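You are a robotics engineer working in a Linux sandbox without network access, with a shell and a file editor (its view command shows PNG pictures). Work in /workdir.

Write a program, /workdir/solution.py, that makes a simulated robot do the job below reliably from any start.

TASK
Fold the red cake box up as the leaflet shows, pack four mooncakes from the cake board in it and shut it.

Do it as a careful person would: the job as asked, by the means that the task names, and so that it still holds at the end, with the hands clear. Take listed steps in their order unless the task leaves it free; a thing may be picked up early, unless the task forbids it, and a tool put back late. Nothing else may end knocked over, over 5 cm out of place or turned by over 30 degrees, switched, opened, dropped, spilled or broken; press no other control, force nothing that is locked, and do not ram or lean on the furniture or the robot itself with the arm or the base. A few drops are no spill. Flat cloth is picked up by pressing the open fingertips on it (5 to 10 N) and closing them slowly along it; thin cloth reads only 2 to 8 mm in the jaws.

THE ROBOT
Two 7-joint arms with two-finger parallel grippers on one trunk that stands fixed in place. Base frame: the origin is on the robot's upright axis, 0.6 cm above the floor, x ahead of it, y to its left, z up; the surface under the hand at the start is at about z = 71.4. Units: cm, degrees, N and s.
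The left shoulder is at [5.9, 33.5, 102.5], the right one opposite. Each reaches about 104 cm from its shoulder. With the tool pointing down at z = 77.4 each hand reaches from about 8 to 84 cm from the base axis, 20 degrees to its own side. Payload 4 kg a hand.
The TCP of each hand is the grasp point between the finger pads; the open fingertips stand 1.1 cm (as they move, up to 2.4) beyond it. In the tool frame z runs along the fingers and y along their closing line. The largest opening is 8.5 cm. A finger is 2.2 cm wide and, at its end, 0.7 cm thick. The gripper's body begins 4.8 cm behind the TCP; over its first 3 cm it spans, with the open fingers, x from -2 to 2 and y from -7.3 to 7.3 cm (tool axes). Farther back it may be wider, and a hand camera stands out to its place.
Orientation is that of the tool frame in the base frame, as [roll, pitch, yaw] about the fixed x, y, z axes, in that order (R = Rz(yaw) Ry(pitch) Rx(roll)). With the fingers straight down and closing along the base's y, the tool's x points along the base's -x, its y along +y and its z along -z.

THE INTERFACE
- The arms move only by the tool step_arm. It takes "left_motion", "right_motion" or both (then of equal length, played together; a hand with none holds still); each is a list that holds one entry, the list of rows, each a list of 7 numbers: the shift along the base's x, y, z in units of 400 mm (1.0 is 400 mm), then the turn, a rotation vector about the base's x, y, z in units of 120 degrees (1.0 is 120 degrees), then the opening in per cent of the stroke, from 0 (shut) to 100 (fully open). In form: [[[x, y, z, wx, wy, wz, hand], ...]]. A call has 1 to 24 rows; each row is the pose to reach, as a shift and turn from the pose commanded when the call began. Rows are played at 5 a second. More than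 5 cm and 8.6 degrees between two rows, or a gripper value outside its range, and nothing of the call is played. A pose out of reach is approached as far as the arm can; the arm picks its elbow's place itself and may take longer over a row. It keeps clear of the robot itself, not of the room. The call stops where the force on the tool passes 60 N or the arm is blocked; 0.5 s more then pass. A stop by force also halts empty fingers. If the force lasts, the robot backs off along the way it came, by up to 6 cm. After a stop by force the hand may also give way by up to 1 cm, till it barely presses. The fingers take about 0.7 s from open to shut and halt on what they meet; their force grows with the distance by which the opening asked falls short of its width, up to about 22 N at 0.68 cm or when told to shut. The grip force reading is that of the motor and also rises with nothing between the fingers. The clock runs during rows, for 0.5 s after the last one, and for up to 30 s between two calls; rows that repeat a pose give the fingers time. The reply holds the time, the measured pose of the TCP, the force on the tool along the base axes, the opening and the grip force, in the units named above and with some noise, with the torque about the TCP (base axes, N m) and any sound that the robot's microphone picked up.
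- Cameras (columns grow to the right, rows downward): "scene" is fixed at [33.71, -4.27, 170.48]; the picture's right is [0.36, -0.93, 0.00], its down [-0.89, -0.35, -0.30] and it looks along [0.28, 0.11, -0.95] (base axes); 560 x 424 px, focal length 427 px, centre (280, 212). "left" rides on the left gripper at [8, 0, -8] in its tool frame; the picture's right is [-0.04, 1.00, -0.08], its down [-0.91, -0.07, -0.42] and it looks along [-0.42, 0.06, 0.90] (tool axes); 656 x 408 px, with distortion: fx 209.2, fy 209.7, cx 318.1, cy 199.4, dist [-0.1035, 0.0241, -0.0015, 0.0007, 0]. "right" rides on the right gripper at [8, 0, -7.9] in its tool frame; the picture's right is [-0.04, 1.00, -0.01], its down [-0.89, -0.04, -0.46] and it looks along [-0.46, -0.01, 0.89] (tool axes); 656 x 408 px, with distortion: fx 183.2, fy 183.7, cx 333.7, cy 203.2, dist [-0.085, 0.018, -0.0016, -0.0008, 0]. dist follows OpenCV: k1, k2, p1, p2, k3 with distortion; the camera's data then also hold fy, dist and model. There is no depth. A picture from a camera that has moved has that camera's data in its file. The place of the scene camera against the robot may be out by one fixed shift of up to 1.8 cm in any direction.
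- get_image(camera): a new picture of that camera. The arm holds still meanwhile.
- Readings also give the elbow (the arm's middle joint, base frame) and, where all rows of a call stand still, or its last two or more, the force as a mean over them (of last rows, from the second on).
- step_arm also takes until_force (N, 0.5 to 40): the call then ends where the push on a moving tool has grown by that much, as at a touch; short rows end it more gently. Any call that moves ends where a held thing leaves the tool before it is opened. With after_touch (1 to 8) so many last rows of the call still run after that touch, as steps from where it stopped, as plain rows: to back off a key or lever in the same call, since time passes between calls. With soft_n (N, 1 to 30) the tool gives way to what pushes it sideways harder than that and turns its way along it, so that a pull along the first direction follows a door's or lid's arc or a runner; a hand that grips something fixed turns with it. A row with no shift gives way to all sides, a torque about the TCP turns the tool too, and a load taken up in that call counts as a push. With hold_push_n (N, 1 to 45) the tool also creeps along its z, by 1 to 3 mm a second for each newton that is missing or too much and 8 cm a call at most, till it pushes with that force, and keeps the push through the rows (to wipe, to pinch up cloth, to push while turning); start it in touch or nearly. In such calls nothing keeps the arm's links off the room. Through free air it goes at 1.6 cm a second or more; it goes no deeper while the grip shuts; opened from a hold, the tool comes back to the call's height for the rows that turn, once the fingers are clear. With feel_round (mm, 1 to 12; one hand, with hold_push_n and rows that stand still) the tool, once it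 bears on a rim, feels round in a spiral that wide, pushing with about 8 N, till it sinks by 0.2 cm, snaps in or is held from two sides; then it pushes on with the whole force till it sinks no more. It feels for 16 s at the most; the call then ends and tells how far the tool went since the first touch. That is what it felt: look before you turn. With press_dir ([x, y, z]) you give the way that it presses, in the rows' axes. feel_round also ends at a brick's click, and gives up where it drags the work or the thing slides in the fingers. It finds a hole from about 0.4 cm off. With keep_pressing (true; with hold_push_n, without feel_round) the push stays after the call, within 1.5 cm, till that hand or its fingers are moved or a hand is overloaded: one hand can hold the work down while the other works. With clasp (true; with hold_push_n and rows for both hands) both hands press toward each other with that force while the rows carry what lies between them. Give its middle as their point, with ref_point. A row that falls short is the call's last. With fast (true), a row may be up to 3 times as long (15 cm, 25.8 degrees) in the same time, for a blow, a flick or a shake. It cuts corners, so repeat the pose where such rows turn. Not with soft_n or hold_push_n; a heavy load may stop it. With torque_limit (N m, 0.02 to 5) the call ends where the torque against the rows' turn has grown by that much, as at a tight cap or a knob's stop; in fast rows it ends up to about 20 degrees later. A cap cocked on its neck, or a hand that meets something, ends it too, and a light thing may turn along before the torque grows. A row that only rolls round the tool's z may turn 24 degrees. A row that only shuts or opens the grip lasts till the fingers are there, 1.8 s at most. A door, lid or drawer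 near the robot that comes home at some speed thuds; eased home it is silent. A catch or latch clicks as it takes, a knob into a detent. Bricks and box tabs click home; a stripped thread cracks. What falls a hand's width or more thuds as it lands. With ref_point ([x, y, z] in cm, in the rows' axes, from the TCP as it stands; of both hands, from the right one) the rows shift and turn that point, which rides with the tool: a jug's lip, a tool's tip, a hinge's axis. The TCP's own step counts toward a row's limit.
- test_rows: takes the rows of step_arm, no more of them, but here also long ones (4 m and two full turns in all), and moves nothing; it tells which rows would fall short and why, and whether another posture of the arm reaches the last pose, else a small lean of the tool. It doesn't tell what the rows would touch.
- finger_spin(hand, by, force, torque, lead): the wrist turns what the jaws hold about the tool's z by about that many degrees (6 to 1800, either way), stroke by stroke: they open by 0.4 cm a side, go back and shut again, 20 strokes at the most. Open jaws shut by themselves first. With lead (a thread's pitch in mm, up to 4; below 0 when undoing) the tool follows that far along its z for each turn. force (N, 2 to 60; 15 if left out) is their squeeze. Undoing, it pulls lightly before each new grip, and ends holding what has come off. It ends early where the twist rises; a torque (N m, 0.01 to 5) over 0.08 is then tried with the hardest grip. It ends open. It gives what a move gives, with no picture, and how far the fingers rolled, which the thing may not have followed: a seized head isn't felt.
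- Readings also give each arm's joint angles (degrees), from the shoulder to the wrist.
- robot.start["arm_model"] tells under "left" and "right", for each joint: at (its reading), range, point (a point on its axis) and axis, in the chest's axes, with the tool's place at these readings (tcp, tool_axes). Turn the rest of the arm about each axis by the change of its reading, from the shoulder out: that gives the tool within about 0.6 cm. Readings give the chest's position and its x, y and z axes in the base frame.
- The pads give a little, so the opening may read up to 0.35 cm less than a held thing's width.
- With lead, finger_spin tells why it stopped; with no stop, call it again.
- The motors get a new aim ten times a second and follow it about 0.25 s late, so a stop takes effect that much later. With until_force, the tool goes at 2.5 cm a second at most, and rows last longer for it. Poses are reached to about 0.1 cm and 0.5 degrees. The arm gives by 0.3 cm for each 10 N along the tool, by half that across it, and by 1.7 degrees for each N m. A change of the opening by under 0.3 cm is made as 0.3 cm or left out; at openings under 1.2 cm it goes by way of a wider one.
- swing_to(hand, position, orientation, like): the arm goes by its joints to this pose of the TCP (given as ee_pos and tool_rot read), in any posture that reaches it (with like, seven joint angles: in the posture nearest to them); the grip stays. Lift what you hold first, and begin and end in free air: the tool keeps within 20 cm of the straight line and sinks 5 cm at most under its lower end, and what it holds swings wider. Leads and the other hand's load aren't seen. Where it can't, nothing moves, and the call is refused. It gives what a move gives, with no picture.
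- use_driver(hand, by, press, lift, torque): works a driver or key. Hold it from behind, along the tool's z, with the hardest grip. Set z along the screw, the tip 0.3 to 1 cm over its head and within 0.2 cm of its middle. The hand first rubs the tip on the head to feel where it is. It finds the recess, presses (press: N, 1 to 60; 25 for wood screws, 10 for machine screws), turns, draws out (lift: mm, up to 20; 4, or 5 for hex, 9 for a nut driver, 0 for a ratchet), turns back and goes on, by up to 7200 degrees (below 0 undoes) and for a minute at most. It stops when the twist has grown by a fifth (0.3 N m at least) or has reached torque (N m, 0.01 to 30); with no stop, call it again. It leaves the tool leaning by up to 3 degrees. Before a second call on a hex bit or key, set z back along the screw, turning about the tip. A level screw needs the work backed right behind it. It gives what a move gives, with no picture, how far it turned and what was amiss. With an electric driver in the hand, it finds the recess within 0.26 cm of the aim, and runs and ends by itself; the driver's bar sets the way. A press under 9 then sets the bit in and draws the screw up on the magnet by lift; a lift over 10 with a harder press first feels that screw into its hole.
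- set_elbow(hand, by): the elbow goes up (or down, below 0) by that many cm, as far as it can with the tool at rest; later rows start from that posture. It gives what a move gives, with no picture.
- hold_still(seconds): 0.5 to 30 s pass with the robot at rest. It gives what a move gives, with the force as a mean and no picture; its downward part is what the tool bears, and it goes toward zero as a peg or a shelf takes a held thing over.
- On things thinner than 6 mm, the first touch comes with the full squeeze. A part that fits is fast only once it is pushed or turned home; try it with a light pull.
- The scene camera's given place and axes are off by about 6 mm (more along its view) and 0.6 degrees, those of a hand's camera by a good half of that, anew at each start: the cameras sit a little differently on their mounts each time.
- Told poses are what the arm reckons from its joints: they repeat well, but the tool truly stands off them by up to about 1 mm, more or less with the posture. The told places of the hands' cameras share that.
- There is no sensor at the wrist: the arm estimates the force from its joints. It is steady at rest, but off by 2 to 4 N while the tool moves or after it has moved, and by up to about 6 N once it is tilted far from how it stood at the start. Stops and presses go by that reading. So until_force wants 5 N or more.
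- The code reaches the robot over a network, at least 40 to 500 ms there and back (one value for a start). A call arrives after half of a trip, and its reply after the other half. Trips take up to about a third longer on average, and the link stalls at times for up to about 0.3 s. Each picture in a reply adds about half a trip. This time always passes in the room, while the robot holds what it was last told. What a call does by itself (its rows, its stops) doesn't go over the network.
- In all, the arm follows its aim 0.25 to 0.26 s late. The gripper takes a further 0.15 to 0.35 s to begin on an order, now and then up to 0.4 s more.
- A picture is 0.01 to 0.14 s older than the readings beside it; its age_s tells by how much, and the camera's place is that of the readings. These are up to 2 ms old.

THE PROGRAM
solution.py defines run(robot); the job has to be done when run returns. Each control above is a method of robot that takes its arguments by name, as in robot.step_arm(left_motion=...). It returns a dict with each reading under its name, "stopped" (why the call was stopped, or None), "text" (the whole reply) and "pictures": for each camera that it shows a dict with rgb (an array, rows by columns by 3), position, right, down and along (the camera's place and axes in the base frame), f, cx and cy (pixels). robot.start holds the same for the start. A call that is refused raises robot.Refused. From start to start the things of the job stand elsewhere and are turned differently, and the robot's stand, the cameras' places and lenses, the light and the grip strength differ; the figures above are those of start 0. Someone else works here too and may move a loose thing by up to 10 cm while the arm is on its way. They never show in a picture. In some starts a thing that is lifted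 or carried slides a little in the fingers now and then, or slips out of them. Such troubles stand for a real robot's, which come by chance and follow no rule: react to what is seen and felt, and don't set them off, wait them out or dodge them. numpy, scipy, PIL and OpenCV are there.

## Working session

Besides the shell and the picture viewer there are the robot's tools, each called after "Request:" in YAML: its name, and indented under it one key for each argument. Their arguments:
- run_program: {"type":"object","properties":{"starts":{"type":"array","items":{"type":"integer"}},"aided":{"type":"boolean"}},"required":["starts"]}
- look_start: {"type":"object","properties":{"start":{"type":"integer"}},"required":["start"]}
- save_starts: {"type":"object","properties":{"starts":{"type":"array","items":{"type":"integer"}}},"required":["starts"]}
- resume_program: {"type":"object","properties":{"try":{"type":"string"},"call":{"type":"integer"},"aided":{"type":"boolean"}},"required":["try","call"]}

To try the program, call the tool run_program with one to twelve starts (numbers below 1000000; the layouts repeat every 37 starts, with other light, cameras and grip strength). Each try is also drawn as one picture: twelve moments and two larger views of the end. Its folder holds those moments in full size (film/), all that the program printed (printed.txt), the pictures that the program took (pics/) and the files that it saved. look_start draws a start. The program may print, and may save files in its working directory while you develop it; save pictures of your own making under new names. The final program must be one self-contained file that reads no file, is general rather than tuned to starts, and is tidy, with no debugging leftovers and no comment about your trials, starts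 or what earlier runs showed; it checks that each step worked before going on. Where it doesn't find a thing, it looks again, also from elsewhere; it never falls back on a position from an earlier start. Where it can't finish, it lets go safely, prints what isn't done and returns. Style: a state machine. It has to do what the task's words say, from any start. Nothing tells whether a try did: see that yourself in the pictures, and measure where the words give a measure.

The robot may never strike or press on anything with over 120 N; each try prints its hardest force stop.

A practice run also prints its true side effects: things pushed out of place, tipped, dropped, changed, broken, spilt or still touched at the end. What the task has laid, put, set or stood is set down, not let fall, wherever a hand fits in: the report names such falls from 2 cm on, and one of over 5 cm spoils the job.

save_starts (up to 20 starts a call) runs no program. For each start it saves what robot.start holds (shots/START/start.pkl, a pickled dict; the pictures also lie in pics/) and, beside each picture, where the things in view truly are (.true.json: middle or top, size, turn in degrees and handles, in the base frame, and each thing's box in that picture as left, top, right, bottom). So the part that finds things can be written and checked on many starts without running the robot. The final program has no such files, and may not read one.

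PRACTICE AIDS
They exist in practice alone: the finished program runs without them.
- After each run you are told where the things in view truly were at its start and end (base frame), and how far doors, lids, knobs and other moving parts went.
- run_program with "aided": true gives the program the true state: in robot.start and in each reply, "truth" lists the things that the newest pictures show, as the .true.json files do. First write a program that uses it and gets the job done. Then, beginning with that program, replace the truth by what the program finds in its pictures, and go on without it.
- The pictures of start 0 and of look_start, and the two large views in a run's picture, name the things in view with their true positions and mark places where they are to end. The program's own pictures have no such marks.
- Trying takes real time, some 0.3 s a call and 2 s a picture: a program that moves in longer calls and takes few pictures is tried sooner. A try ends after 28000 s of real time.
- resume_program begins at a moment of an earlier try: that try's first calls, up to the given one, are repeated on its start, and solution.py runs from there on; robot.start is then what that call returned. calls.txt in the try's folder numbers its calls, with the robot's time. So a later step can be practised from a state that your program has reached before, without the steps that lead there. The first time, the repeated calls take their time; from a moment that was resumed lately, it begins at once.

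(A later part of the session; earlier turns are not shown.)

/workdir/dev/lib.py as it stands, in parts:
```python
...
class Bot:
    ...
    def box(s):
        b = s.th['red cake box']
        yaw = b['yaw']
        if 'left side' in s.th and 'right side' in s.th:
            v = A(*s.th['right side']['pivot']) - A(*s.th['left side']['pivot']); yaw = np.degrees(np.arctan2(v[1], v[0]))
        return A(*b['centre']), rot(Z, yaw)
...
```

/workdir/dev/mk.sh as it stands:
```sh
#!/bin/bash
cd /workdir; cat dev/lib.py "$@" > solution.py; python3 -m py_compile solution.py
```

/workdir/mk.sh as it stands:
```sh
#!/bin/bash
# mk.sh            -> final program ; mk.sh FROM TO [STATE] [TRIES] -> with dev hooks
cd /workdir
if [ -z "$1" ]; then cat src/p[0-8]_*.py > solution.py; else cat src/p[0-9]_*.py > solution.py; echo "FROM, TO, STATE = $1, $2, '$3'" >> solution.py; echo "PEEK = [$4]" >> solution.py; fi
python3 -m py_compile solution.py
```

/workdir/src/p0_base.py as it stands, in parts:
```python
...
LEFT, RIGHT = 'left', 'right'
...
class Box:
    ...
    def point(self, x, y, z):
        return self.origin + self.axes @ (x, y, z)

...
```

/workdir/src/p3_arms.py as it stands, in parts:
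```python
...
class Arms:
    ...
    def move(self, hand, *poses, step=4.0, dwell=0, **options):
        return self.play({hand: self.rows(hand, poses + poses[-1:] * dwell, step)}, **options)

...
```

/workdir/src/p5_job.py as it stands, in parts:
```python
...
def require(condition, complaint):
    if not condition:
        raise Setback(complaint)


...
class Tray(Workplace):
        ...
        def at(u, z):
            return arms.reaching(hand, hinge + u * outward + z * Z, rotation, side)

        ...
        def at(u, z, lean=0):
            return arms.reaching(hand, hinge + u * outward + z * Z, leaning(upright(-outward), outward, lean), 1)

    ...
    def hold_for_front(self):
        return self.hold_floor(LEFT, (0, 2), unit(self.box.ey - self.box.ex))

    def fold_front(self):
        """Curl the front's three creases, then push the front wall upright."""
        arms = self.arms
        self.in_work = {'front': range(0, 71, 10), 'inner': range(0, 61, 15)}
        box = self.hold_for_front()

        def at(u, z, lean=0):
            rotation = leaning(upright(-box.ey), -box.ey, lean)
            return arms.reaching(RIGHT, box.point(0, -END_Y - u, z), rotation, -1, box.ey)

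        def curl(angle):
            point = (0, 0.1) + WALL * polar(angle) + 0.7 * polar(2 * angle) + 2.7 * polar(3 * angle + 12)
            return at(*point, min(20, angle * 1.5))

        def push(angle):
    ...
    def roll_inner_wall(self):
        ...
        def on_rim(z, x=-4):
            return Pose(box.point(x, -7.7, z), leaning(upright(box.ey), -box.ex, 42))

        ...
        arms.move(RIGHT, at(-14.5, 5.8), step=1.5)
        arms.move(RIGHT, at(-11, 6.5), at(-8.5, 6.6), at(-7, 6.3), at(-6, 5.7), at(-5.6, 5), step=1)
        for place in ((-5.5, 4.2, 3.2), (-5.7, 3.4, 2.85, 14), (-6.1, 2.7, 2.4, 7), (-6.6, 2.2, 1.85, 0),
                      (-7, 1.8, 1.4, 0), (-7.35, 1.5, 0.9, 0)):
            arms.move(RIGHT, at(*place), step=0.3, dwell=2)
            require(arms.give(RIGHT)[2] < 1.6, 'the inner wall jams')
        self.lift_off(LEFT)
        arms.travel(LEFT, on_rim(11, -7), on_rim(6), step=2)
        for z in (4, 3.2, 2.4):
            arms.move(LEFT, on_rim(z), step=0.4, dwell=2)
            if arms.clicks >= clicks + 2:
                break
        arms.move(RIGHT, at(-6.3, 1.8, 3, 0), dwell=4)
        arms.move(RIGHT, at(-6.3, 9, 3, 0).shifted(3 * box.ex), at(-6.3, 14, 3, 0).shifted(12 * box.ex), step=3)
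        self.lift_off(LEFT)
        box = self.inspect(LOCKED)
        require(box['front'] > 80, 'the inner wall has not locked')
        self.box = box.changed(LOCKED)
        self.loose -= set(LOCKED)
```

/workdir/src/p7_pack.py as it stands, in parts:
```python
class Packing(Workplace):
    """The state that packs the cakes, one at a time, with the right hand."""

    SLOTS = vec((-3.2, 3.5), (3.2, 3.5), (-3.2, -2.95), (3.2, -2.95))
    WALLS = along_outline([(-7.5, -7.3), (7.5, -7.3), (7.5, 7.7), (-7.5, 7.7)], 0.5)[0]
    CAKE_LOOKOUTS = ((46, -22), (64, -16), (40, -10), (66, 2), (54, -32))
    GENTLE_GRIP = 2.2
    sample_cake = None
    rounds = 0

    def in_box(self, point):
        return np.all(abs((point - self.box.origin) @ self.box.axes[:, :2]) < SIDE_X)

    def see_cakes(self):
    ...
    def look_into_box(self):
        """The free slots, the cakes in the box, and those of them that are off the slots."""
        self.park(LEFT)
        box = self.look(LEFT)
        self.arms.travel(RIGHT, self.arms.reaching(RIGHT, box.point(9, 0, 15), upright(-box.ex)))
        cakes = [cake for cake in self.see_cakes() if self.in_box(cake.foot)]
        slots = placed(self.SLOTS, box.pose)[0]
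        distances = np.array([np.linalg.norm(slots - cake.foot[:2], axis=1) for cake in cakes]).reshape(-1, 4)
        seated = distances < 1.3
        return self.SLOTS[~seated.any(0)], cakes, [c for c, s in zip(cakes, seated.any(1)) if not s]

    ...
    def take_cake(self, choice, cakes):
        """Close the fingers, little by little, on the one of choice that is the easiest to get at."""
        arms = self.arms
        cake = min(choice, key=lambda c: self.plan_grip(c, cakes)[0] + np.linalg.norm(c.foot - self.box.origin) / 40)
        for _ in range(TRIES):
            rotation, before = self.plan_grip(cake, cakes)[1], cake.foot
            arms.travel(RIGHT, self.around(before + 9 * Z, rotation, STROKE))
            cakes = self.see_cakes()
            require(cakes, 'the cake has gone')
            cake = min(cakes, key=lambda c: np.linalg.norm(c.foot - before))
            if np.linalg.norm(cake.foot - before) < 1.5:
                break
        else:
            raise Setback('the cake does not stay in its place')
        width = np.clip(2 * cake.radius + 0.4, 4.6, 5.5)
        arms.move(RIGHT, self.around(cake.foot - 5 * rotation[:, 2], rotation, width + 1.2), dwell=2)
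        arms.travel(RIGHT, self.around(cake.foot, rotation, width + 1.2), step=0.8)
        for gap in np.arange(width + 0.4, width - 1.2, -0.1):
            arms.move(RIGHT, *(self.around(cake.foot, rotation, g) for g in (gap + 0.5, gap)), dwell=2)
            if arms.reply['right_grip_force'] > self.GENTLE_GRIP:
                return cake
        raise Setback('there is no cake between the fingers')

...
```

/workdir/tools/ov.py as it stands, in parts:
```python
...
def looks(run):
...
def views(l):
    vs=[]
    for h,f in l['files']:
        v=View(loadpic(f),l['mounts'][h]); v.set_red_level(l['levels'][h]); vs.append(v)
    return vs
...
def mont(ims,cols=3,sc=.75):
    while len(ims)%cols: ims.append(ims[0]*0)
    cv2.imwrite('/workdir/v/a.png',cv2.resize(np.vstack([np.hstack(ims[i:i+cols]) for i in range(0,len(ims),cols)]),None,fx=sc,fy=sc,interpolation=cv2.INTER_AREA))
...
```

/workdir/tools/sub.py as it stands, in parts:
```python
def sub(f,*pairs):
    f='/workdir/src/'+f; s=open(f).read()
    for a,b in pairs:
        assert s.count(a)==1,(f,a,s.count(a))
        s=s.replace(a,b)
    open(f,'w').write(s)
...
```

```bash
cd /workdir && cat src/p6_lid.py src/p8_run.py src/p9_dev.py; cat tools/log.sh; cat tools/sub.py; cat tools/ov.py
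```

```text
class Lid(Workplace):
    """The states that raise the lid, fold its wings and flap, and shut it: pictures 6 to 8."""

    def from_the_left(self, point, roll=0):
        """A rotation that lays the left hand's fingers low, so that they get under the lid."""
        ex = self.box.ex
        return self.arms.in_reach(LEFT, point, turn(ex, -roll) @ leaning(upright(ex), -ex, 55), Z)

    def raise_lid(self):
        """Tip the tray by its front wall, put a finger under the lifted lid and push that upright."""
        arms = self.arms
        self.in_work = {'back': range(0, 61, 10)}

        def pinch(z, gap=0, tilt=0):
            foot, tipped = self.box.point(2.5, -8.3, 0), turn(self.box.ex, tilt)
            rotation = arms.in_reach(RIGHT, foot, upright(-self.box.ex), self.box.ey)
            return Pose(foot + tipped @ (0.5 * self.box.ey + z * Z), tipped @ rotation, gap)

        def low(x, y, z):
            return Pose(box.point(x, y, z), self.from_the_left(box.point(x, y, z)))

        def arc(angle, x=-8.7):
            below = np.interp(angle, [35, 90], [2.6, 1.4])
            return low(x, *((END_Y, CARD / 2) + 14 * polar(angle) + below * polar(angle - 90)))

        self.approach(RIGHT, lambda: pinch(11, 3))
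        arms.travel(RIGHT, pinch(9, 3), pinch(1, 3), step=1.5)
        arms.move(RIGHT, pinch(1), dwell=4)
        require(0.6 < arms.opening(RIGHT) < 1.3, 'the front wall is not between the fingers')
        box = self.look(LEFT)
        arms.travel(LEFT, low(-15, 19, 8))
        arms.move(RIGHT, *(pinch(1, tilt=tilt) for tilt in range(3, 22, 3)))
        arms.travel(LEFT, low(-8.5, 19, 7), step=2)
        arms.move(RIGHT, *(pinch(1, tilt=tilt) for tilt in range(18, -1, -2)), pinch(0.6))
        arms.move(LEFT, *map(arc, range(39, 89, 7)), step=1.5)
        arms.wait(3)
        arms.move(LEFT, *map(arc, (75, 60, 45, 35)), arc(35, -15), step=2)
        arms.move(RIGHT, pinch(0.8, 3), dwell=3)
        self.lift_off(RIGHT)
        require(self.inspect({'back': 35})['back'] > 20, 'the lid is not up')

    def fold_wing(self, hand):
        """Put a finger under the wing, press the lid down beside it and fold the wing over."""
        arms, holder, name = self.arms, OTHER[hand], hand + ' wing'
        self.in_work = {name: range(0, 101, 20), 'back': range(15, 56, 10)}
        slid = np.zeros(3)

        def at(u, z, lean=35):
            outward = self.outward(hand)
            rotation = leaning(upright(-outward), outward, lean)
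            point = self.box.point(0, 20.5, z) + (WING_X + u) * outward + slid
            return arms.reaching(hand, point, rotation, 1, rotation[:, 0])

        def arc(angle):
            radius = np.interp(angle, [50, 90, 150], [1.9, 2.4, 2.7])
            return at(*behind_panel(radius, angle), np.interp(angle, [60, 110], [35, 20]))

        def press(angle, height=1):
            point = box.point(0, *((END_Y, height) + 12 * polar(angle)))
            away = unit(self.outward(holder) + 0.7 * unit((arms.shoulders[holder] - point) * (1, 1, 0)))
            return arms.reaching(holder, point, out_of_the_way(holder, away))

        box = self.approach(hand, lambda: at(7, 9))
        top = box['back'] + 15
        arms.travel(hand, at(7, 8), at(6, 3), at(1.3, 1.5), step=2)
        arms.travel(holder, press(top, 6), press(top))
        arms.move(holder, *map(press, np.linspace(top, 0, 11)), press(0, -1.5), step=0.8)
        slid = (arms.measured(holder).tip - press(0).tip) * (1, 1, 0)
        arms.move(hand, *map(arc, range(55, 176, 8)), at(-2.7, -0.3, 20), step=0.7)
        arms.wait(4)
        arms.move(hand, *map(arc, (140, 115, 90, 70)), at(7, 9, 20), step=1.5)
        arms.move(holder, *map(press, np.linspace(0, top, 11)), press(top, 6), step=1.1)
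        require(self.inspect({name: 90})[name] > 65, f'the {name} is not folded in')

    def fold_flap(self):
        """Draw the lid upright by its flap, grip the flap by its faces and bend it over."""
        arms = self.arms
        self.in_work = {'flap': range(0, 81, 20), 'back': range(15, 66, 10)}
        box = self.hold_floor(RIGHT, (2, 0), self.box.ex)
        slant = leaning(upright(box.ex), -box.ex, 15)

        def hook(angle, gap=8, above=0):
            """The far finger's pad just behind the flap's edge."""
            point = box.point(-1, *((END_Y, above - 1.9) + 23 * polar(angle)))
            rotation = arms.in_reach(LEFT, point - gap / 2 * box.ey, slant, box.ex)
            return Pose(point + rotation[:, 1] * gap / 2, rotation, gap)

        def face(angle, fold, gap=0, radius=1.4):
            point = (END_Y, CARD / 2) + (WALL + LID) * polar(angle) + radius * polar(angle + fold)
            point += max(gap - CARD, 0) / 2 * polar(angle + fold + 90)
            return Pose(box.point(-1, *point), turn(box.ex, angle + fold - 90) @ slant, gap)

        start = box['back'] + 0.8 * box['lid'] - 8
        arms.travel(LEFT, hook(start, above=13).shifted(-12 * box.ex - 8 * box.ey), hook(start, above=11))
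        arms.move(LEFT, *(hook(a, np.interp(a, [50, 86], [8, 3])) for a in np.linspace(start, 86, 11)), step=2)
        for gap in (2, 1, 0):
            arms.move(LEFT, face(87, 3, gap), dwell=2)
        require(0.1 < arms.opening(LEFT) < 0.6, 'the flap is not between the fingers')
        arms.move(LEFT, *(face(np.interp(f, [3, 70, 92], [87, 35, 32]), f) for f in np.linspace(9, 92, 15)), step=2)
        arms.move(LEFT, *(face(*step) for step in np.linspace((34, 85), (48, 52), 5)), step=2)
        arms.move(LEFT, face(48, 52, 2), dwell=4)
        arms.move(LEFT, face(48, 52, 2, 8), face(48, 52, 2, 8).shifted(-14 * box.ex - 8 * box.ey), step=2)
        self.lift_off(RIGHT)
        require(self.inspect({'flap': 45})['flap'] > 20, 'the flap is not folded')

    def shut_lid(self):
        """Bring the lid down with the left hand, while the right one tucks the flap in."""
        arms = self.arms
        self.in_work = {'back': range(30, 91, 15), 'lid': range(0, 91, 10), 'flap': (45, 90)}
        slant = leaning(upright(-self.box.ey), self.box.ex, 15)
        box = self.hold(RIGHT, (-2, -7.9, 4.6), leaning(slant, -self.box.ey, 20), 0.8, -1)
        pinned = arms.aim[RIGHT]

        def sweep(angle, x=-4):
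            """One finger leads the lid; as that comes down, the other one backs the back wall."""
            wall = np.interp(angle, [0, 48, 90, 125, 140, 180, 183], [0, 48, 80, 85, 90, 90, 92])
            lead = (END_Y + np.interp(angle, [110, 150], [0.55, 0]), 0) + WALL * polar(wall) + behind_panel(7.3, angle)
            lead += 4 * (polar(min(angle, 90)) - (0, 1))
            gap, roll = np.interp(angle, [40, 110], [0, STROKE]), np.interp(angle, [100, 150], [0, 34])
            if angle > 150:
                along, down = 8.7 - lead[0], lead[1] - 3
                gap, roll = np.hypot(along, down), np.degrees(np.arctan2(down, along))
            point = box.point(x, *(lead + gap / 2 * polar(-roll)))
            return Pose.by_corner(point, self.from_the_left(point, roll), -1, gap)

        def tuck(angle, droop, radius=2.5):
            """The finger on the flap, which droops from the lid's edge by this angle."""
            point = (END_Y + 0.2, WALL) + LID * polar(angle) + behind_panel(radius, 180 + droop)
            return arms.reaching(RIGHT, box.point(-3, *point), leaning(slant, -box.ey, 5), -1)

        start = np.clip(box['back'] + box['lid'] - 16, 16, 140)
        arms.travel(LEFT, sweep(start, -13).shifted(7 * Z), sweep(start, -12))
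        arms.move(LEFT, sweep(start, -6), *map(sweep, np.arange(start + 5, 130, 10)), step=1.5)
        arms.move(LEFT, sweep(140), sweep(152), step=0.7)
        arms.move(RIGHT, pinned.shifted(1.6 * Z), pinned.shifted(2.7 * Z - 1.6 * box.ey), step=0.5)
        arms.move(RIGHT, pinned.shifted(5 * Z - 4 * box.ey), tuck(152, 10, 6), tuck(152, -10, 4), tuck(152, 0))
        arms.move(RIGHT, *(tuck(152, droop) for droop in range(10, 71, 10)), step=0.5)
        for angle, droop in ((156, 90), (162, 102), (168, 104)):
            arms.move_both({LEFT: sweep(angle), RIGHT: tuck(angle, droop)}, 4)
        arms.move(LEFT, sweep(174), step=0.4)
        require(arms.give(LEFT)[2] < 1.2, 'the lid does not go down')
        arms.move(RIGHT, pinned.shifted(1.7 * Z - 1.1 * box.ey), pinned.shifted(5 * Z - 4 * box.ey), step=0.5)
        arms.move(LEFT, sweep(180), sweep(181), step=0.4, dwell=3)
        arms.move(LEFT, sweep(181).shifted(3 * Z), step=0.5)
        arms.move(LEFT, sweep(181).shifted(10 * Z), step=2)
        self.lift_off(RIGHT)
        arms.wait(5)
        box = self.inspect({'back': 90, 'lid': 90, 'flap': 90})
        require(box['back'] + box['lid'] > 174 and box['flap'] > 65, 'the lid is not shut')


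class Job(Survey, Tray, Lid, Packing):
    """The state machine. A state that meets a setback lets go, looks again and has another try."""

    def states(self):
        return {
            'find the box': self.find_box,
            'feel the table': self.feel_table,
            'map the table': self.map_table,
            'fold one side up': self.fold_first_side,
            'turn the box to the hands': partial(self.slide_box, FOR_WALLS, FOR_FRONT, FOR_LID),
            'fold the other side up': self.fold_second_side,
            'fold the right front ear in': partial(self.fold_ear, RIGHT, 'front'),
            'fold the right back ear in': partial(self.fold_ear, RIGHT, 'back'),
            'fold the left front ear in': partial(self.fold_ear, LEFT, 'front'),
            'fold the left back ear in': partial(self.fold_ear, LEFT, 'back'),
            'make room for the front': partial(self.slide_box, FOR_FRONT, FOR_LID),
            'fold the front wall up': self.fold_front,
            'roll the inner wall in': self.roll_inner_wall,
            'make room for the lid': partial(self.slide_box, FOR_LID, FOR_PACKING),
            'raise the lid': self.raise_lid,
            'fold the left wing in': partial(self.fold_wing, LEFT),
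            'fold the right wing in': partial(self.fold_wing, RIGHT),
            'fold the flap': self.fold_flap,
            'bring the box to the cakes': partial(self.slide_box, FOR_PACKING),
            'pack the cakes': self.pack_cakes,
            'shut the lid': self.shut_lid,
        }

    def run(self):
        actions = self.states()
        order = [*actions, DONE]
        state, setbacks = order[0], 0
        while state != DONE:
            try:
                if self.in_work:
                    self.inspect()
                if actions[state]() != AGAIN:
                    state = order[order.index(state) + 1]
                setbacks, self.in_work = 0, {}
            except (Setback, self.robot.Refused) as trouble:
                print(f'Setback at "{state}": {trouble}')
                self.let_go()
                setbacks += 1
                if setbacks == TRIES:
                    print('Not done:', '; '.join(order[order.index(state):-1]))
                    return
        print('The box is folded, packed and shut.')


def run(robot):
    Job(robot).run()


# ======================= development hooks
import pickle, os, traceback
np.set_printoptions(precision=2, suppress=True, linewidth=220)
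TN = {'front wall': 'front', 'wall top': 'rim', 'inner wall': 'inner', 'back wall': 'back', 'lid flap': 'flap', 'left lid wing': 'left wing', 'right lid wing': 'right wing'}
def short(n): return ''.join(w[0] for w in n.split()).upper() if ' ' in n else n[:2]
class Spy:
    def __init__(s, r): s.r = r; s.start = r.start; s.Refused = r.Refused; s.n = 0; s.th = {}; s.cakes = []; s.pics = []; s.log = []
    def __getattr__(s, k):
        def f(**kw):
            rep = getattr(s.r, k)(**kw); s.n += 1
            if k == 'get_image':
                s.pics.append((kw['camera'], s.n, rep['pictures'][kw['camera']]['position']))
                t = rep.get('truth') or []
                if isinstance(t, dict): t = t.get('things', t)
                s.cakes = [q for q in t if q['name'] == 'mooncake']
                for q in t: n = q['name'].replace('red cake box ', ''); s.th[TN.get(n, n)] = q
            else:
                s.th = {}; s.pics = []
                t = [l for l in rep['text'].split('\n') if not l.startswith(('left_', 'right_', 'chest', 'time'))]
                t = [l for l in t if re.search('stop|reach|heard|clear|short|block', l)]
                if t: print(f'   [{s.n}] !!', ' | '.join(t)[:260])
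            return rep
        return f
def truth_pose(th):
    PIV = {'left side': (-7.65, 0), 'right side': (7.65, 0), 'front': (0, -8.15), 'back': (0, 8.15)}
    m = [v for k, v in PIV.items() if k in th]; w = [th[k]['pivot'][:2] for k in PIV if k in th]
    if 'red cake box' in th: m.append((0, 0)); w.append(th['red cake box']['centre'][:2])
    if len(m) < 2: return None
    m = np.array(m, float); w = np.array(w); mc = m - m.mean(0); wc = w - w.mean(0)
    a = np.degrees(np.arctan2((mc[:, 0] * wc[:, 1] - mc[:, 1] * wc[:, 0]).sum(), (mc * wc).sum()))
    return vec(*(w.mean(0) - turn(Z, a)[:2, :2] @ m.mean(0)), a)
_look = Workplace.look; _agree = View.agreement; AG = []
def agreement(v, b): a = _agree(v, b); AG.append(a); return a
View.agreement = agreement
def look(self, *hands, **kw):
    r = self.robot; prior = self.box; AG.clear(); r.pics = []; loose = set(self.loose)
    try: return _look(self, *hands, **kw)
    finally:
        tp = truth_pose(r.th); b = self.box; ang = {k: v['now'] for k, v in r.th.items() if 'now' in v}
        err = '' if tp is None else 'err %s %.1f' % ((b.pose - tp)[:2] @ b.axes[:2, :2], wrap(b['yaw'] - tp[2]))
        show = [k for k in PANELS if k in (kw.get('folds') or ()) or abs(ang.get(k, b[k]) - b[k]) > 8]
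        print(f' [{r.n}] look', ''.join(h[0] for h in hands), np.round(b.pose, 1), err, 'ag', np.round(AG, 2), ' '.join(f"{short(k)}={b[k]:.0f}/{ang.get(k, np.nan):.0f}" for k in show), ('TILT %s' % r.th['red cake box']['tilt']) if r.th.get('red cake box', {}).get('tilt') else '')
        r.log.append(dict(n=r.n, pics=r.pics, prior=prior.state, fit=b.state, kw=kw, loose=loose, pose=tp, ang=ang, mounts=dict(self.mounts), levels=dict(self.red_levels)))
Workplace.look = look
_see = Packing.see_cakes
def see_cakes(self):
    r = self.robot; r.pics = []; got = _see(self); T = [vec(*q['centre']) for q in r.cakes]; txt = []
    for c in got:
        q = min(r.cakes, key=lambda q: np.linalg.norm(q['centre'][:2] - c.foot[:2]), default=None)
        txt.append('%s' % np.round(c.foot, 1) if q is None else '%s dD%.1f' % (np.round(c.foot - vec(*q['centre'][:2], q['foot_top_z'][0]), 1), 2 * c.radius - q['size'][0]))
    print(f' [{r.n}] cakes {len(got)}/{len(T)}', ' '.join(txt), 'IN', *[np.round((t - self.box.origin) @ self.box.axes, 1) for t in T if self.in_box(t)])
    r.log.append(dict(n=r.n, pics=r.pics, fit=self.box.state, cakes=r.cakes, sample=self.sample_cake and tuple(self.sample_cake), mounts=dict(self.mounts), levels=dict(self.red_levels)))
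    if CHEAT: got += [Cake(vec(*q['centre'][:2], q['foot_top_z'][0]), 2.3) for q in r.cakes if self.in_box(vec(*q['centre'])) and all(np.linalg.norm(q['centre'][:2] - c.foot[:2]) > 2 for c in got)]
    return got
Packing.see_cakes = see_cakes
CHEAT = True
_play = Arms.play
PEEK = set(); NOW = [0]; SHOWN = {}; JOB = []
def play(self, paths, **kw):
    try: return _play(self, paths, **kw)
    finally:
        r = self.robot; b = JOB[0].box
        for h in paths:
            g = self.give(h); q = self.reply[h + '_joint angles']; tip = self.measured(h).tip
            if b: tip, g = (tip - b.origin) @ b.axes, g @ b.axes
            print(f'      .[{r.n}] {h[0]}', np.round(tip, 1), 'give', g, 'gap', self.opening(h), self.reply[h + '_grip_force'], '# q', np.round(q).astype(int), 'el', np.round(self.reply[h + '_elbow']).astype(int))
        if NOW[0] in PEEK and tip[2] < 10:
            r.get_image(camera=h); t = r.th.get('red cake box', {}); tp = truth_pose(r.th)
            print('      >', '' if tp is None else np.round(np.r_[(tp - b.pose)[:2] @ b.axes[:2, :2], wrap(tp[2] - b['yaw'])], 1), t.get('tilt') or '', ' '.join(f"{short(k)}={v['now']:.0f}" for k, v in sorted(r.th.items()) if 'now' in v and abs(v['now'] - SHOWN.get(k, 0)) > 1.5 and not SHOWN.update({k: v['now']})))
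Arms.play = play
_states = Job.states
def states(self):
    acts = _states(self); out = {}
    for i, (k, f) in enumerate(acts.items()):
        def g(i=i, k=k, f=f):
            print(f'=== {i} {k} (after call {self.robot.n})'); snap(self, i); NOW[0] = i
            try: res = f()
            except Setback:
                if PEEK: raise RuntimeError(traceback.format_exc().split('\n')[-2]) from None
                raise
            if 'calib' in k or 'map' in k: print('   mounts', self.mounts, self.red_levels, 'z %.2f' % self.box['z'], self.robot.th.get('red cake box', {}).get('centre'), 'edge', self.table.edge)
            return res
        if FROM <= i <= TO: out[k] = g
    return out
def snap(self, i):
    d = {k: v for k, v in vars(self).items() if k not in ('robot', 'arms', 'box', 'table', 'sample_cake')}
    if not os.path.exists(f'state{i}.pkl'): pickle.dump((d, self.box and self.box.state, self.table and vars(self.table), self.robot.n), open(f'state{i}.pkl', 'wb'))
Job.states = states
def run(robot):
    spy = Spy(robot); job = Job(spy); JOB.append(job)
    if STATE:
        d, b, t, spy.n = pickle.load(open(f'/workdir/runs/{STATE}/state{FROM}.pkl', 'rb')); vars(job).update(d); job.box = Box(**b)
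        if t: job.table = TableMap.__new__(TableMap); vars(job.table).update(t)
    try: job.run(); snap(job, TO + 1); print('=== end after call', spy.n)
    except Exception: print(*traceback.format_exc().split('\n')[-7:], sep='\n')
    finally:
        pickle.dump(spy.log, open('looks.pkl', 'wb')); print(' ' * 3000)
#!/bin/bash
# log.sh RUNDIR [pattern-to-drop] ; Q=1 keeps joints
grep -v '^ *$' /workdir/runs/$1/printed.txt | grep -v "${2:-^      [.>]}" | if [ -z "$Q" ]; then sed 's/ # q.*//'; else cat; fi | sed 's/  */ /g; s/\[ /[/g; s/ \]/]/g; s/; the commanded pose.*//; s/, approached as far as the arm can//; s/ (1 is at the shoulder)//' | cut -c1-${W:-170}
def sub(f,*pairs):
    f='/workdir/src/'+f; s=open(f).read()
    for a,b in pairs:
        assert s.count(a)==1,(f,a,s.count(a))
        s=s.replace(a,b)
    open(f,'w').write(s)
def between(f,a,b,new):
    f='/workdir/src/'+f; s=open(f).read(); i=s.index(a); j=s.index(b,i+1) if b else len(s)
    open(f,'w').write(s[:i]+new+s[j:])
# ov.py RUN n [n...] : overlay of the fitted model for the looks at these calls
import sys,pickle,glob,json; sys.path.insert(0,'/workdir/tools')
from cam import loadpic
exec(''.join(open(f).read() for f in sorted(glob.glob('/workdir/src/p[0-8]_*.py'))))
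np.set_printoptions(precision=2,suppress=True,linewidth=200)
def looks(run):
    L=pickle.load(open(f'/workdir/runs/{run}/looks.pkl','rb')); F={}
    for f in sorted(glob.glob(f'/workdir/runs/{run}/pics/*.png')):
        F.setdefault(tuple(np.round(json.load(open(f[:-3]+'json'))['position'],2)),[]).append(f)
    for l in L:
        l['files']=[]
        for h,n,p in l['pics']:
            k=min(F,key=lambda k:np.abs(np.array(k)-p).sum()); l['files'].append((h,F[k].pop(0) if len(F[k])>1 else F[k][0]))
    return L
def views(l):
    vs=[]
    for h,f in l['files']:
        v=View(loadpic(f),l['mounts'][h]); v.set_red_level(l['levels'][h]); vs.append(v)
    return vs
def overlay(v,box):
    im=np.clip(v.rgb[:,:,::-1]*1.25,0,255).astype(np.uint8).copy()
    e=(v.score>0)^ndimage.binary_erosion(v.score>0); im[e]=(255,255,0); im[v.score==0]=im[v.score==0]//2+(60,0,0)
    for p in v.outline(box)[1]: cv2.circle(im,tuple(np.round(p).astype(int)),1,(0,255,0),-1)
    return im
def mont(ims,cols=3,sc=.75):
    while len(ims)%cols: ims.append(ims[0]*0)
    cv2.imwrite('/workdir/v/a.png',cv2.resize(np.vstack([np.hstack(ims[i:i+cols]) for i in range(0,len(ims),cols)]),None,fx=sc,fy=sc,interpolation=cv2.INTER_AREA))
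if __name__=='__main__':
    ims=[]
    for a in sys.argv[1:]:
        if '_' in a: L=looks(a); continue
        for l in L:
            if l['n']==int(a): ims+=[overlay(v,Box(**l['fit'])) for v in views(l)]
    mont(ims,min(3,len(ims)) if len(ims)!=4 else 2)
```

```bash
cd /workdir && ls runs | tail -8; tools/log.sh 053_start8 | sed -n '/=== 19/,$p' | head -50; cat > t_in.py <<'E'
import sys; sys.argv=['x']; sys.path.insert(0,'tools')
exec(open('tools/ov.py').read().split("if __name__")[0])
L=[l for l in looks('053_start8') if 'cakes' in l]
print([l['n'] for l in L])
ims=[]
for l in L[-1:]+L[-4:-3]:
    v=views(l)[0]
    im=np.clip(v.rgb[:,:,::-1]*1.25,0,255).astype(np.uint8).copy()
    ims.append(im.copy())
    im[v.score==0]=im[v.score==0]//2+(90,0,0); ims.append(im)
mont(ims,2,1)
E
python3 t_in.py
```

```text
047_start8
048_start8
049_start8
050_start8
051_start33
051_start8
052_start8
053_start8
=== 19 pack the cakes (after call 344)
 [346] look l [50. 6.9 -87.3] err [0.16 -0.11] -1.1 ag [0.93] ri=87/76 in=93/103 
 [348] cakes 2/4 [-0.1 -0.1 -0.] dD-0.8 [0. -0. -0.] dD-1.0 IN
 [350] cakes 2/4 [0. -0.1 -0.] dD-0.8 [0.2 -0.2 -0.] dD-1.0 IN
 [352] cakes 4/4 [-0.1 0. -0.] dD-0.7 [-0. 0.1 -0.] dD-0.6 [-0.2 0. -0.] dD-0.8 [-0.2 -0.1 -0.] dD-0.8 IN
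 [363] look l [50. 6.9 -87.2] err [0.17 -0.12] -1.0 ag [0.92] ri=87/76 in=93/103 
=== 19 pack the cakes (after call 367)
 [369] look l [49.9 6.8 -87.1] err [0.19 -0.2] -0.9 ag [0.9 0.9] ri=87/76 in=93/103 LW=91/101 
 [371] cakes 1/4 [0.1 -0. -0.] dD-1.1 IN [-3.3 3.5 1.5]
 [373] cakes 2/4 [0. -0.2 -0.] dD-0.9 [0.3 -0. -0.] dD-0.5 IN [-3.3 3.5 1.5]
 [375] cakes 3/4 [-0.2 -0. -0.] dD-0.7 [-0.1 0.1 -0.] dD-0.6 [-0.1 -0.1 -0.] dD-0.7 IN [-3.3 3.5 1.5]
 [383] !! stopped in row 4 (right hand): the held thing left the tool
 [388] look l [49.9 6.8 -86.9] err [0.19 -0.17] -0.8 ag [0.92] ri=87/76 in=93/103 
=== 19 pack the cakes (after call 392)
 [394] look l [49.9 6.8 -86.8] err [0.19 -0.19] -0.7 ag [0.91] ri=87/76 in=93/103 
 [396] cakes 1/4 [-0.1 -0.1 -0.] dD-0.3 IN [-3.3 3.5 1.5] [3.1 3.6 1.5]
 [398] cakes 2/4 [0.3 -0.1 -0.] dD-0.5 [0.1 0.3 -0.] dD-1.2 IN [-3.3 3.5 1.5] [3.1 3.6 1.5]
 [400] cakes 4/4 [0.3 0. -0.] dD-0.5 [-0.1 -0.1 -0.] dD-0.5 [0. -0.1 -0.] dD-0.7 [0.1 0.1 -0.] dD-0.8 IN [-3.3 3.5 1.5] [3.1 3.6 1.5]
 [402] cakes 2/4 [0.1 0.2 -0.] dD-0.5 [-0.2 -0.1 -0.] dD-0.6 IN [-3.3 3.5 1.5] [3.1 3.6 1.5]
 [414] look l [49.9 6.8 -86.9] err [0.19 -0.19] -0.7 ag [0.92] ri=87/76 in=93/103 
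=== 19 pack the cakes (after call 418)
 [420] look l [50. 6.9 -87.3] err [0.13 -0.14] -1.1 ag [0.91] ri=87/76 in=93/103 
 [422] cakes 1/4 [-0.1 -0.1 -0.] dD-0.3 IN [-3.2 3.4 1.5] [3.2 3.6 1.5] [-3. -3.1 1.5]
 [424] cakes 3/4 [0.3 0. -0.] dD-0.7 [0.1 -0.1 -0.] dD-0.4 [0.1 0.3 -0.] dD-1.2 IN [-3.2 3.4 1.5] [3.2 3.6 1.5] [-3. -3.1 1.5]
 [426] cakes 3/4 [-0.1 -0.1 -0.] dD-0.6 [0.3 -0. -0.] dD-0.5 [0.1 0.3 -0.] dD-1.0 IN [-3.2 3.4 1.5] [3.2 3.6 1.5] [-3. -3.1 1.5]
 [428] cakes 1/4 [-0.1 0. -0.] dD-0.6 IN [-3.2 3.4 1.5] [3.2 3.6 1.5] [-3. -3.1 1.5]
 [438] look l [49.9 6.8 -87.] err [0.18 -0.17] -0.8 ag [0.92] ri=87/76 in=93/103 
=== 19 pack the cakes (after call 442)
 [444] look l [49.9 6.9 -87.] err [0.17 -0.16] -0.9 ag [0.91] ri=87/76 in=93/103 
 [446] cakes 2/4 [-0.1 -0.1 -0.] dD-0.3 [0.1 0. -0.] dD-0.2 IN [-3.3 3.4 1.5] [3.1 3.6 1.5] [-3.1 -3.1 1.5] [3.2 -3. 1.5]
=== 20 shut the lid (after call 446)
 [449] look l [49.9 6.8 -86.3] err [0.22 -0.18] -0.1 ag [0.9] ri=87/76 in=93/103 
 [454] look l [50. 6.8 -86.3] err [0.22 -0.11] -0.2 ag [0.91] ri=87/76 in=93/103 
 [477] !! stopped in row 3 (left hand): the held thing left the tool
 [487] look lr [50.2 6.9 -86.4] err [0.13 -0.05] -0.9 ag [1. 0.94] ba=84/nan li=95/93 fl=90/nan LW=91/100 
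The box is folded, packed and shut.
=== end after call 487
[348, 350, 352, 371, 373, 375, 396, 398, 400, 402, 422, 424, 426, 428, 446]
```

View /workdir/v/a.png

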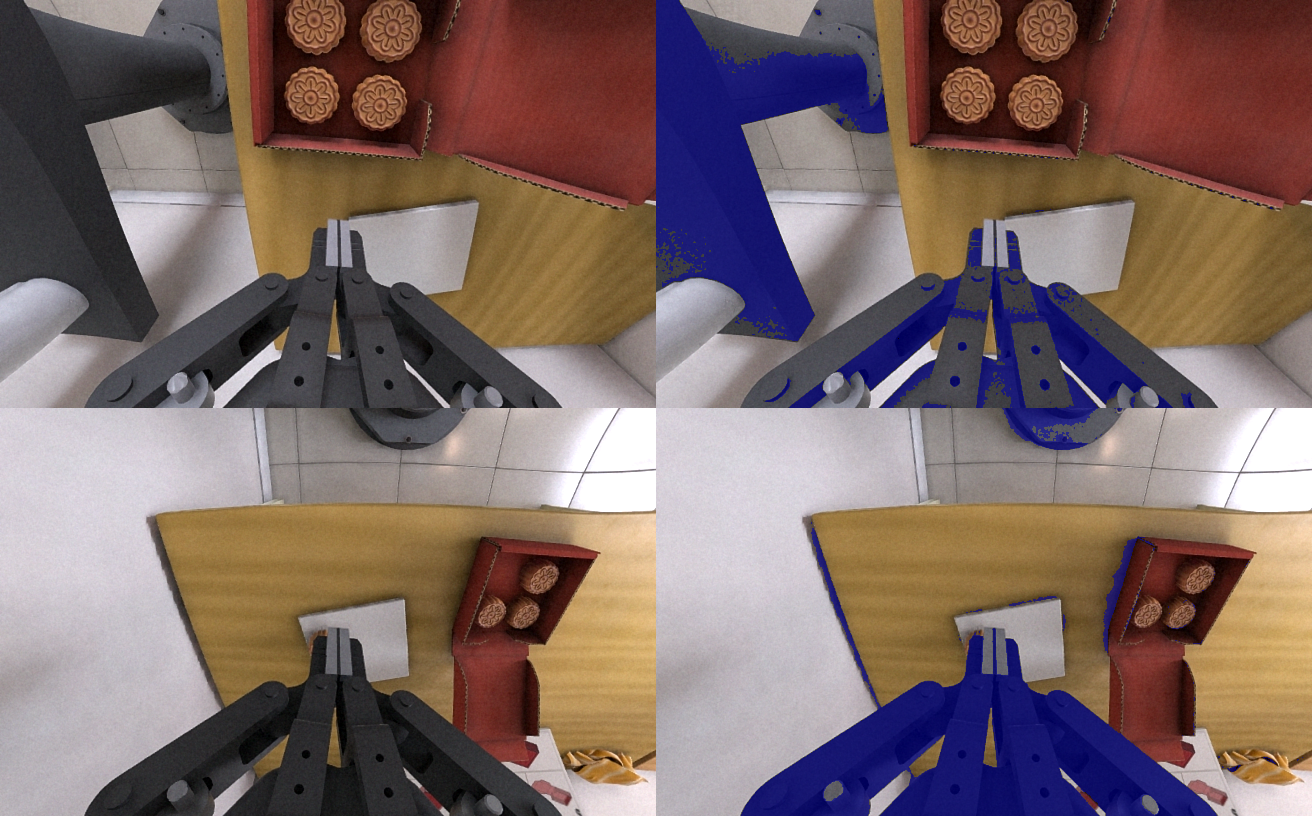

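```bash
cd /workdir && python3 - <<'E'
exec(open('tools/sub.py').read())
sub('p7_pack.py',("box.point(9, 0, 15)","box.point(4, 0, 17)"),("np.clip(2 * cake.radius + 0.4, 4.6, 5.5)","np.clip(2 * cake.radius + 0.65, 4.7, 5.5)"),
 ("np.arange(width + 0.4, width - 1.2, -0.1)","np.arange(width + 0.3, width - 1.3, -0.1)"),
 ("((46, -22), (64, -16), (40, -10), (66, 2), (54, -32))","((62, -18), (46, -24), (40, -8), (68, 2), (56, -32))"))
sub('p6_lid.py',("arms.move(hand, *map(arc, range(55, 176, 8)), at(-2.7, -0.3, 20), step=0.7)","arms.move(hand, *map(arc, range(55, 176, 8)), step=0.7)"))
sub('p5_job.py',("""        for z in (4, 3.2, 2.4):
            arms.move(LEFT, on_rim(z), step=0.4, dwell=2)
            if arms.clicks >= clicks + 2:
                break
""","""        arms.move(LEFT, on_rim(4), step=0.4, dwell=2)
        arms.move(LEFT, on_rim(3.2), step=0.4, dwell=2)
        arms.move(LEFT, on_rim(2.6), step=0.4, dwell=2)
"""))
sub('p9_dev.py',("CHEAT = True","CHEAT = False"))
E
./mk.sh 12 12 053_start8 12
```

```text
(no output)
```

Request:
resume_program:
  try: "053_start8"
  call: 203
  aided: true

```text
start 8: the program ran to its end; ended at 530 s after 47 calls; force stops 0; side effects: none; picture: runs/054_start8/film.png
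truly, at the start (base frame, cm): red cake box middle [60.1, 16.4, 71.2], turned 52.0 degrees; mooncake middle [57.5, -14.3, 73.4], turned -166.0 degrees; red cake box inside top [60.0, 16.5, 71.3], turned 52.0 degrees; mooncake middle [65.0, -9.2, 73.4], turned -103.0 degrees; mooncake middle [62.5, -22.0, 73.4], turned -177.0 degrees; mooncake middle [70.4, -16.8, 73.4], turned -155.0 degrees; red cake box left back ear middle [46.0, 15.0, 71.2], turned to 0.0 degrees (shut 90.0, open 0.0); red cake box back wall middle [52.0, 22.8, 71.2], turned to -0.0 degrees (shut 90.0, open 0.0); red cake box left side middle [54.1, 8.7, 71.2], turned to 0.0 degrees (shut 90.0, open 0.0); red cake box left lid wing middle [38.6, 22.0, 71.2], turned to 0.0 degrees (shut 90.0, open 0.0); red cake box lid middle [44.2, 28.8, 71.2], turned to 0.0 degrees (shut 90.0, open 0.0); red cake box right back ear middle [58.1, 30.4, 71.2], turned to 0.0 degrees (shut 90.0, open 0.0); red cake box right side middle [66.2, 24.1, 71.2], turned to 0.0 degrees (shut 90.0, open 0.0); red cake box front wall middle [68.3, 10.0, 71.2], turned to -0.0 degrees (shut 90.0, open 0.0); red cake box left front ear middle [62.4, 2.2, 71.2], turned to -0.0 degrees (shut 90.0, open 0.0); cake board middle [63.9, -16.0, 71.6], turned 18.0 degrees
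truly, at the end (base frame, cm): red cake box middle [57.3, 11.9, 71.2], turned -102.0 degrees; mooncake middle [57.5, -14.3, 73.4], turned -166.0 degrees; red cake box inside top [57.5, 11.8, 71.3], turned -102.0 degrees; mooncake middle [65.0, -9.2, 73.4], turned -103.0 degrees; mooncake middle [62.5, -22.0, 73.4], turned -177.0 degrees; mooncake middle [70.4, -16.8, 73.4], turned -155.0 degrees; red cake box right side middle [55.7, 4.4, 73.3], turned to 89.3 degrees (shut 90.0, open 0.0); red cake box left side middle [58.9, 19.3, 73.3], turned to 90.3 degrees (shut 90.0, open 0.0); cake board middle [63.9, -16.0, 71.6], turned 18.0 degrees; red cake box right back ear middle [63.8, 5.1, 73.3], turned to 91.6 degrees (shut 90.0, open 0.0); red cake box wall top middle [49.7, 13.5, 75.5], turned to 89.3 degrees (shut 90.0, open 0.0); red cake box left back ear middle [66.0, 15.3, 73.3], turned to 91.1 degrees (shut 90.0, open 0.0); red cake box inner wall middle [50.0, 13.4, 73.4], turned to 89.8 degrees (shut 90.0, open 0.0); red cake box front wall middle [49.3, 13.6, 73.3], turned to 89.3 degrees (shut 90.0, open 0.0); red cake box right lid wing middle [75.5, -1.0, 71.2], turned to 0.1 degrees (shut 90.0, open 0.0); red cake box back wall middle [67.4, 9.7, 71.2], turned to -0.2 degrees (shut 90.0, open 0.0)
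truly, parts that move: red cake box left back ear turns from 90 (shut) to 0 (open) degrees: 0 at the start, 0 to 91.2 on the way, 91.1 at the end; red cake box back wall turns from 90 (shut) to 0 (open) degrees: -0 at the start, -0.2 to -0 on the way, -0.2 at the end; red cake box left side turns from 90 (shut) to 0 (open) degrees: 0 at the start, 0 to 90.3 on the way, 90.3 at the end; red cake box left lid wing turns from 90 (shut) to 0 (open) degrees: 0 at the start, 0 to 0.3 on the way, 0.3 at the end; red cake box lid turns from 90 (shut) to 0 (open) degrees: 0 at the start, 0 to 0 on the way, 0 at the end; red cake box right back ear turns from 90 (shut) to 0 (open) degrees: 0 at the start, 0 to 91.7 on the way, 91.6 at the end; red cake box right side turns from 90 (shut) to 0 (open) degrees: 0 at the start, 0 to 89.3 on the way, 89.3 at the end; red cake box front wall turns from 90 (shut) to 0 (open) degrees: -0 at the start, -0 to 90.7 on the way, 89.3 at the end
```

```bash
cd /workdir && tools/log.sh 054_start8 zzz | tail -42
```

```text
 > [0. -0.2 0.4] 
 [211] look r [57.5 11.9 -101.9] err [0.02 0.16] -0.4 ag [0.95] 
 .[212] r [2.5 -16.1 10.8] give [-0.02 -0.21 0.02] gap 2.99 0.1
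 .[213] r [2.6 -16.1 5.6] give [0.06 -0.17 0.03] gap 2.99 0.1
 > [-0. -0.1 0.2] 
 .[215] r [2.5 -7.2 5.1] give [-0.05 -0.17 0.33] gap 3.04 0.3
 > [-0. -0.1 0.2] fr=91 in=76 ri=12
 .[217] r [2.4 -7.1 4.4] give [-0.06 -0.08 0.48] gap 3.08 0.5
 > [-0. -0.1 -0.] in=95
 .[219] r [2.5 -7.1 3.7] give [0.04 -0.02 0.33] gap 2.81 0.4
 > [0. -0.1 0.2] in=112 ri=10
 .[221] r [2.6 -7.2 3.1] give [0.06 0.07 0.26] gap 2.4 1.0
 > [0. -0.1 0.2] in=128 RFE=90
 .[223] r [2.5 -7.3 3.] give [0.02 0.22 0.51] gap 2.07 13.4
 > [0. -0.1 0.2] in=131 ri=14
 .[225] r [2.5 -7.5 2.9] give [0. 0.19 0.8] gap 1.68 17.6
 > [0. -0.1 0.2] in=130 ri=27
 .[227] r [2.5 -7.7 2.7] give [0.04 0.09 0.9] gap 1.21 16.4
 > [0. -0.1 0.2] in=125 RS=88 ri=45
 .[229] l [-0.1 2. 0.9] give [-0.01 0.04 0.02] gap 0.0 37.2
 > [-0. -0.1 0.] in=123 ri=51
 .[231] l [-0.1 2. 12.1] give [-0.05 0.02 0.08] gap 0.0 37.1
 .[232] l [-4. -7.6 6.] give [-0.02 0.05 0.04] gap 0.0 36.8
 > [0. -0.2 -0.2] in=121 ri=55
 [234] !! stopped in row 7 (right hand): the held thing left the tool
 .[235] l [-4. -7.5 5.] give [-0.04 0.21 0.99] gap 0.0 37.1
 > [-0. -0.1 -0.] in=101 ri=80
 .[237] l [-4. -7.4 4.9] give [-0.05 0.28 1.65] gap 0.0 36.5
 > [-0. -0.1 -0.] in=92 ri=89
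 .[239] l [-4. -7.4 4.9] give [-0.05 0.29 2.24] gap 0.0 36.8
 > [-0. -0.1 -0.] 
 .[241] r [2.5 -8. 2.1] give [0.04 -0.24 0.04] gap 3.04 0.1
 > [-0. -0.1 -0.2] in=90 ri=91
 .[243] r [14.6 -8.1 14.3] give [0.09 -0.25 0.02] gap 3.04 0.1
 .[244] l [-4. -7.7 4.9] give [0.03 0.01 -0.08] gap 0.0 37.1
 > [-0. -0.1 -0.2] 
 .[246] l [-4.1 -7.7 12.] give [-0.05 0.01 -0.04] gap 0.0 36.5
 .[247] l [-19.4 -5. 17.] give [-0.07 0.06 -0.02] gap 0.0 37.4
 .[248] r [19.8 3. 17.1] give [0.01 -0.1 0.06] gap 0.0 34.2
 [250] look lr [57.3 11.8 -102.6] err [0.15 -0.] -0.5 ag [0.98 0.91] fr=90/89 ri=87/89 in=93/90 
The box is folded, packed and shut.
=== end after call 250
```

```bash
cd /workdir && python3 - <<'E'
exec(open('tools/sub.py').read())
sub('p5_job.py',("""        arms.move(LEFT, on_rim(4), step=0.4, dwell=2)
        arms.move(LEFT, on_rim(3.2), step=0.4, dwell=2)
        arms.move(LEFT, on_rim(2.6), step=0.4, dwell=2)
""","""        for z in (4, 3.2, 2.7):
            arms.move(LEFT, on_rim(z), step=0.4, dwell=2)
"""),("""        box = self.hold_for_front()
        clicks = arms.clicks
""","""        box = self.hold_for_front()
"""),("require(box['front'] > 80, 'the inner","require(arms.clicks and box['front'] > 80, 'the inner"))
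E
./mk.sh 0 20
```

```text
(no output)
```

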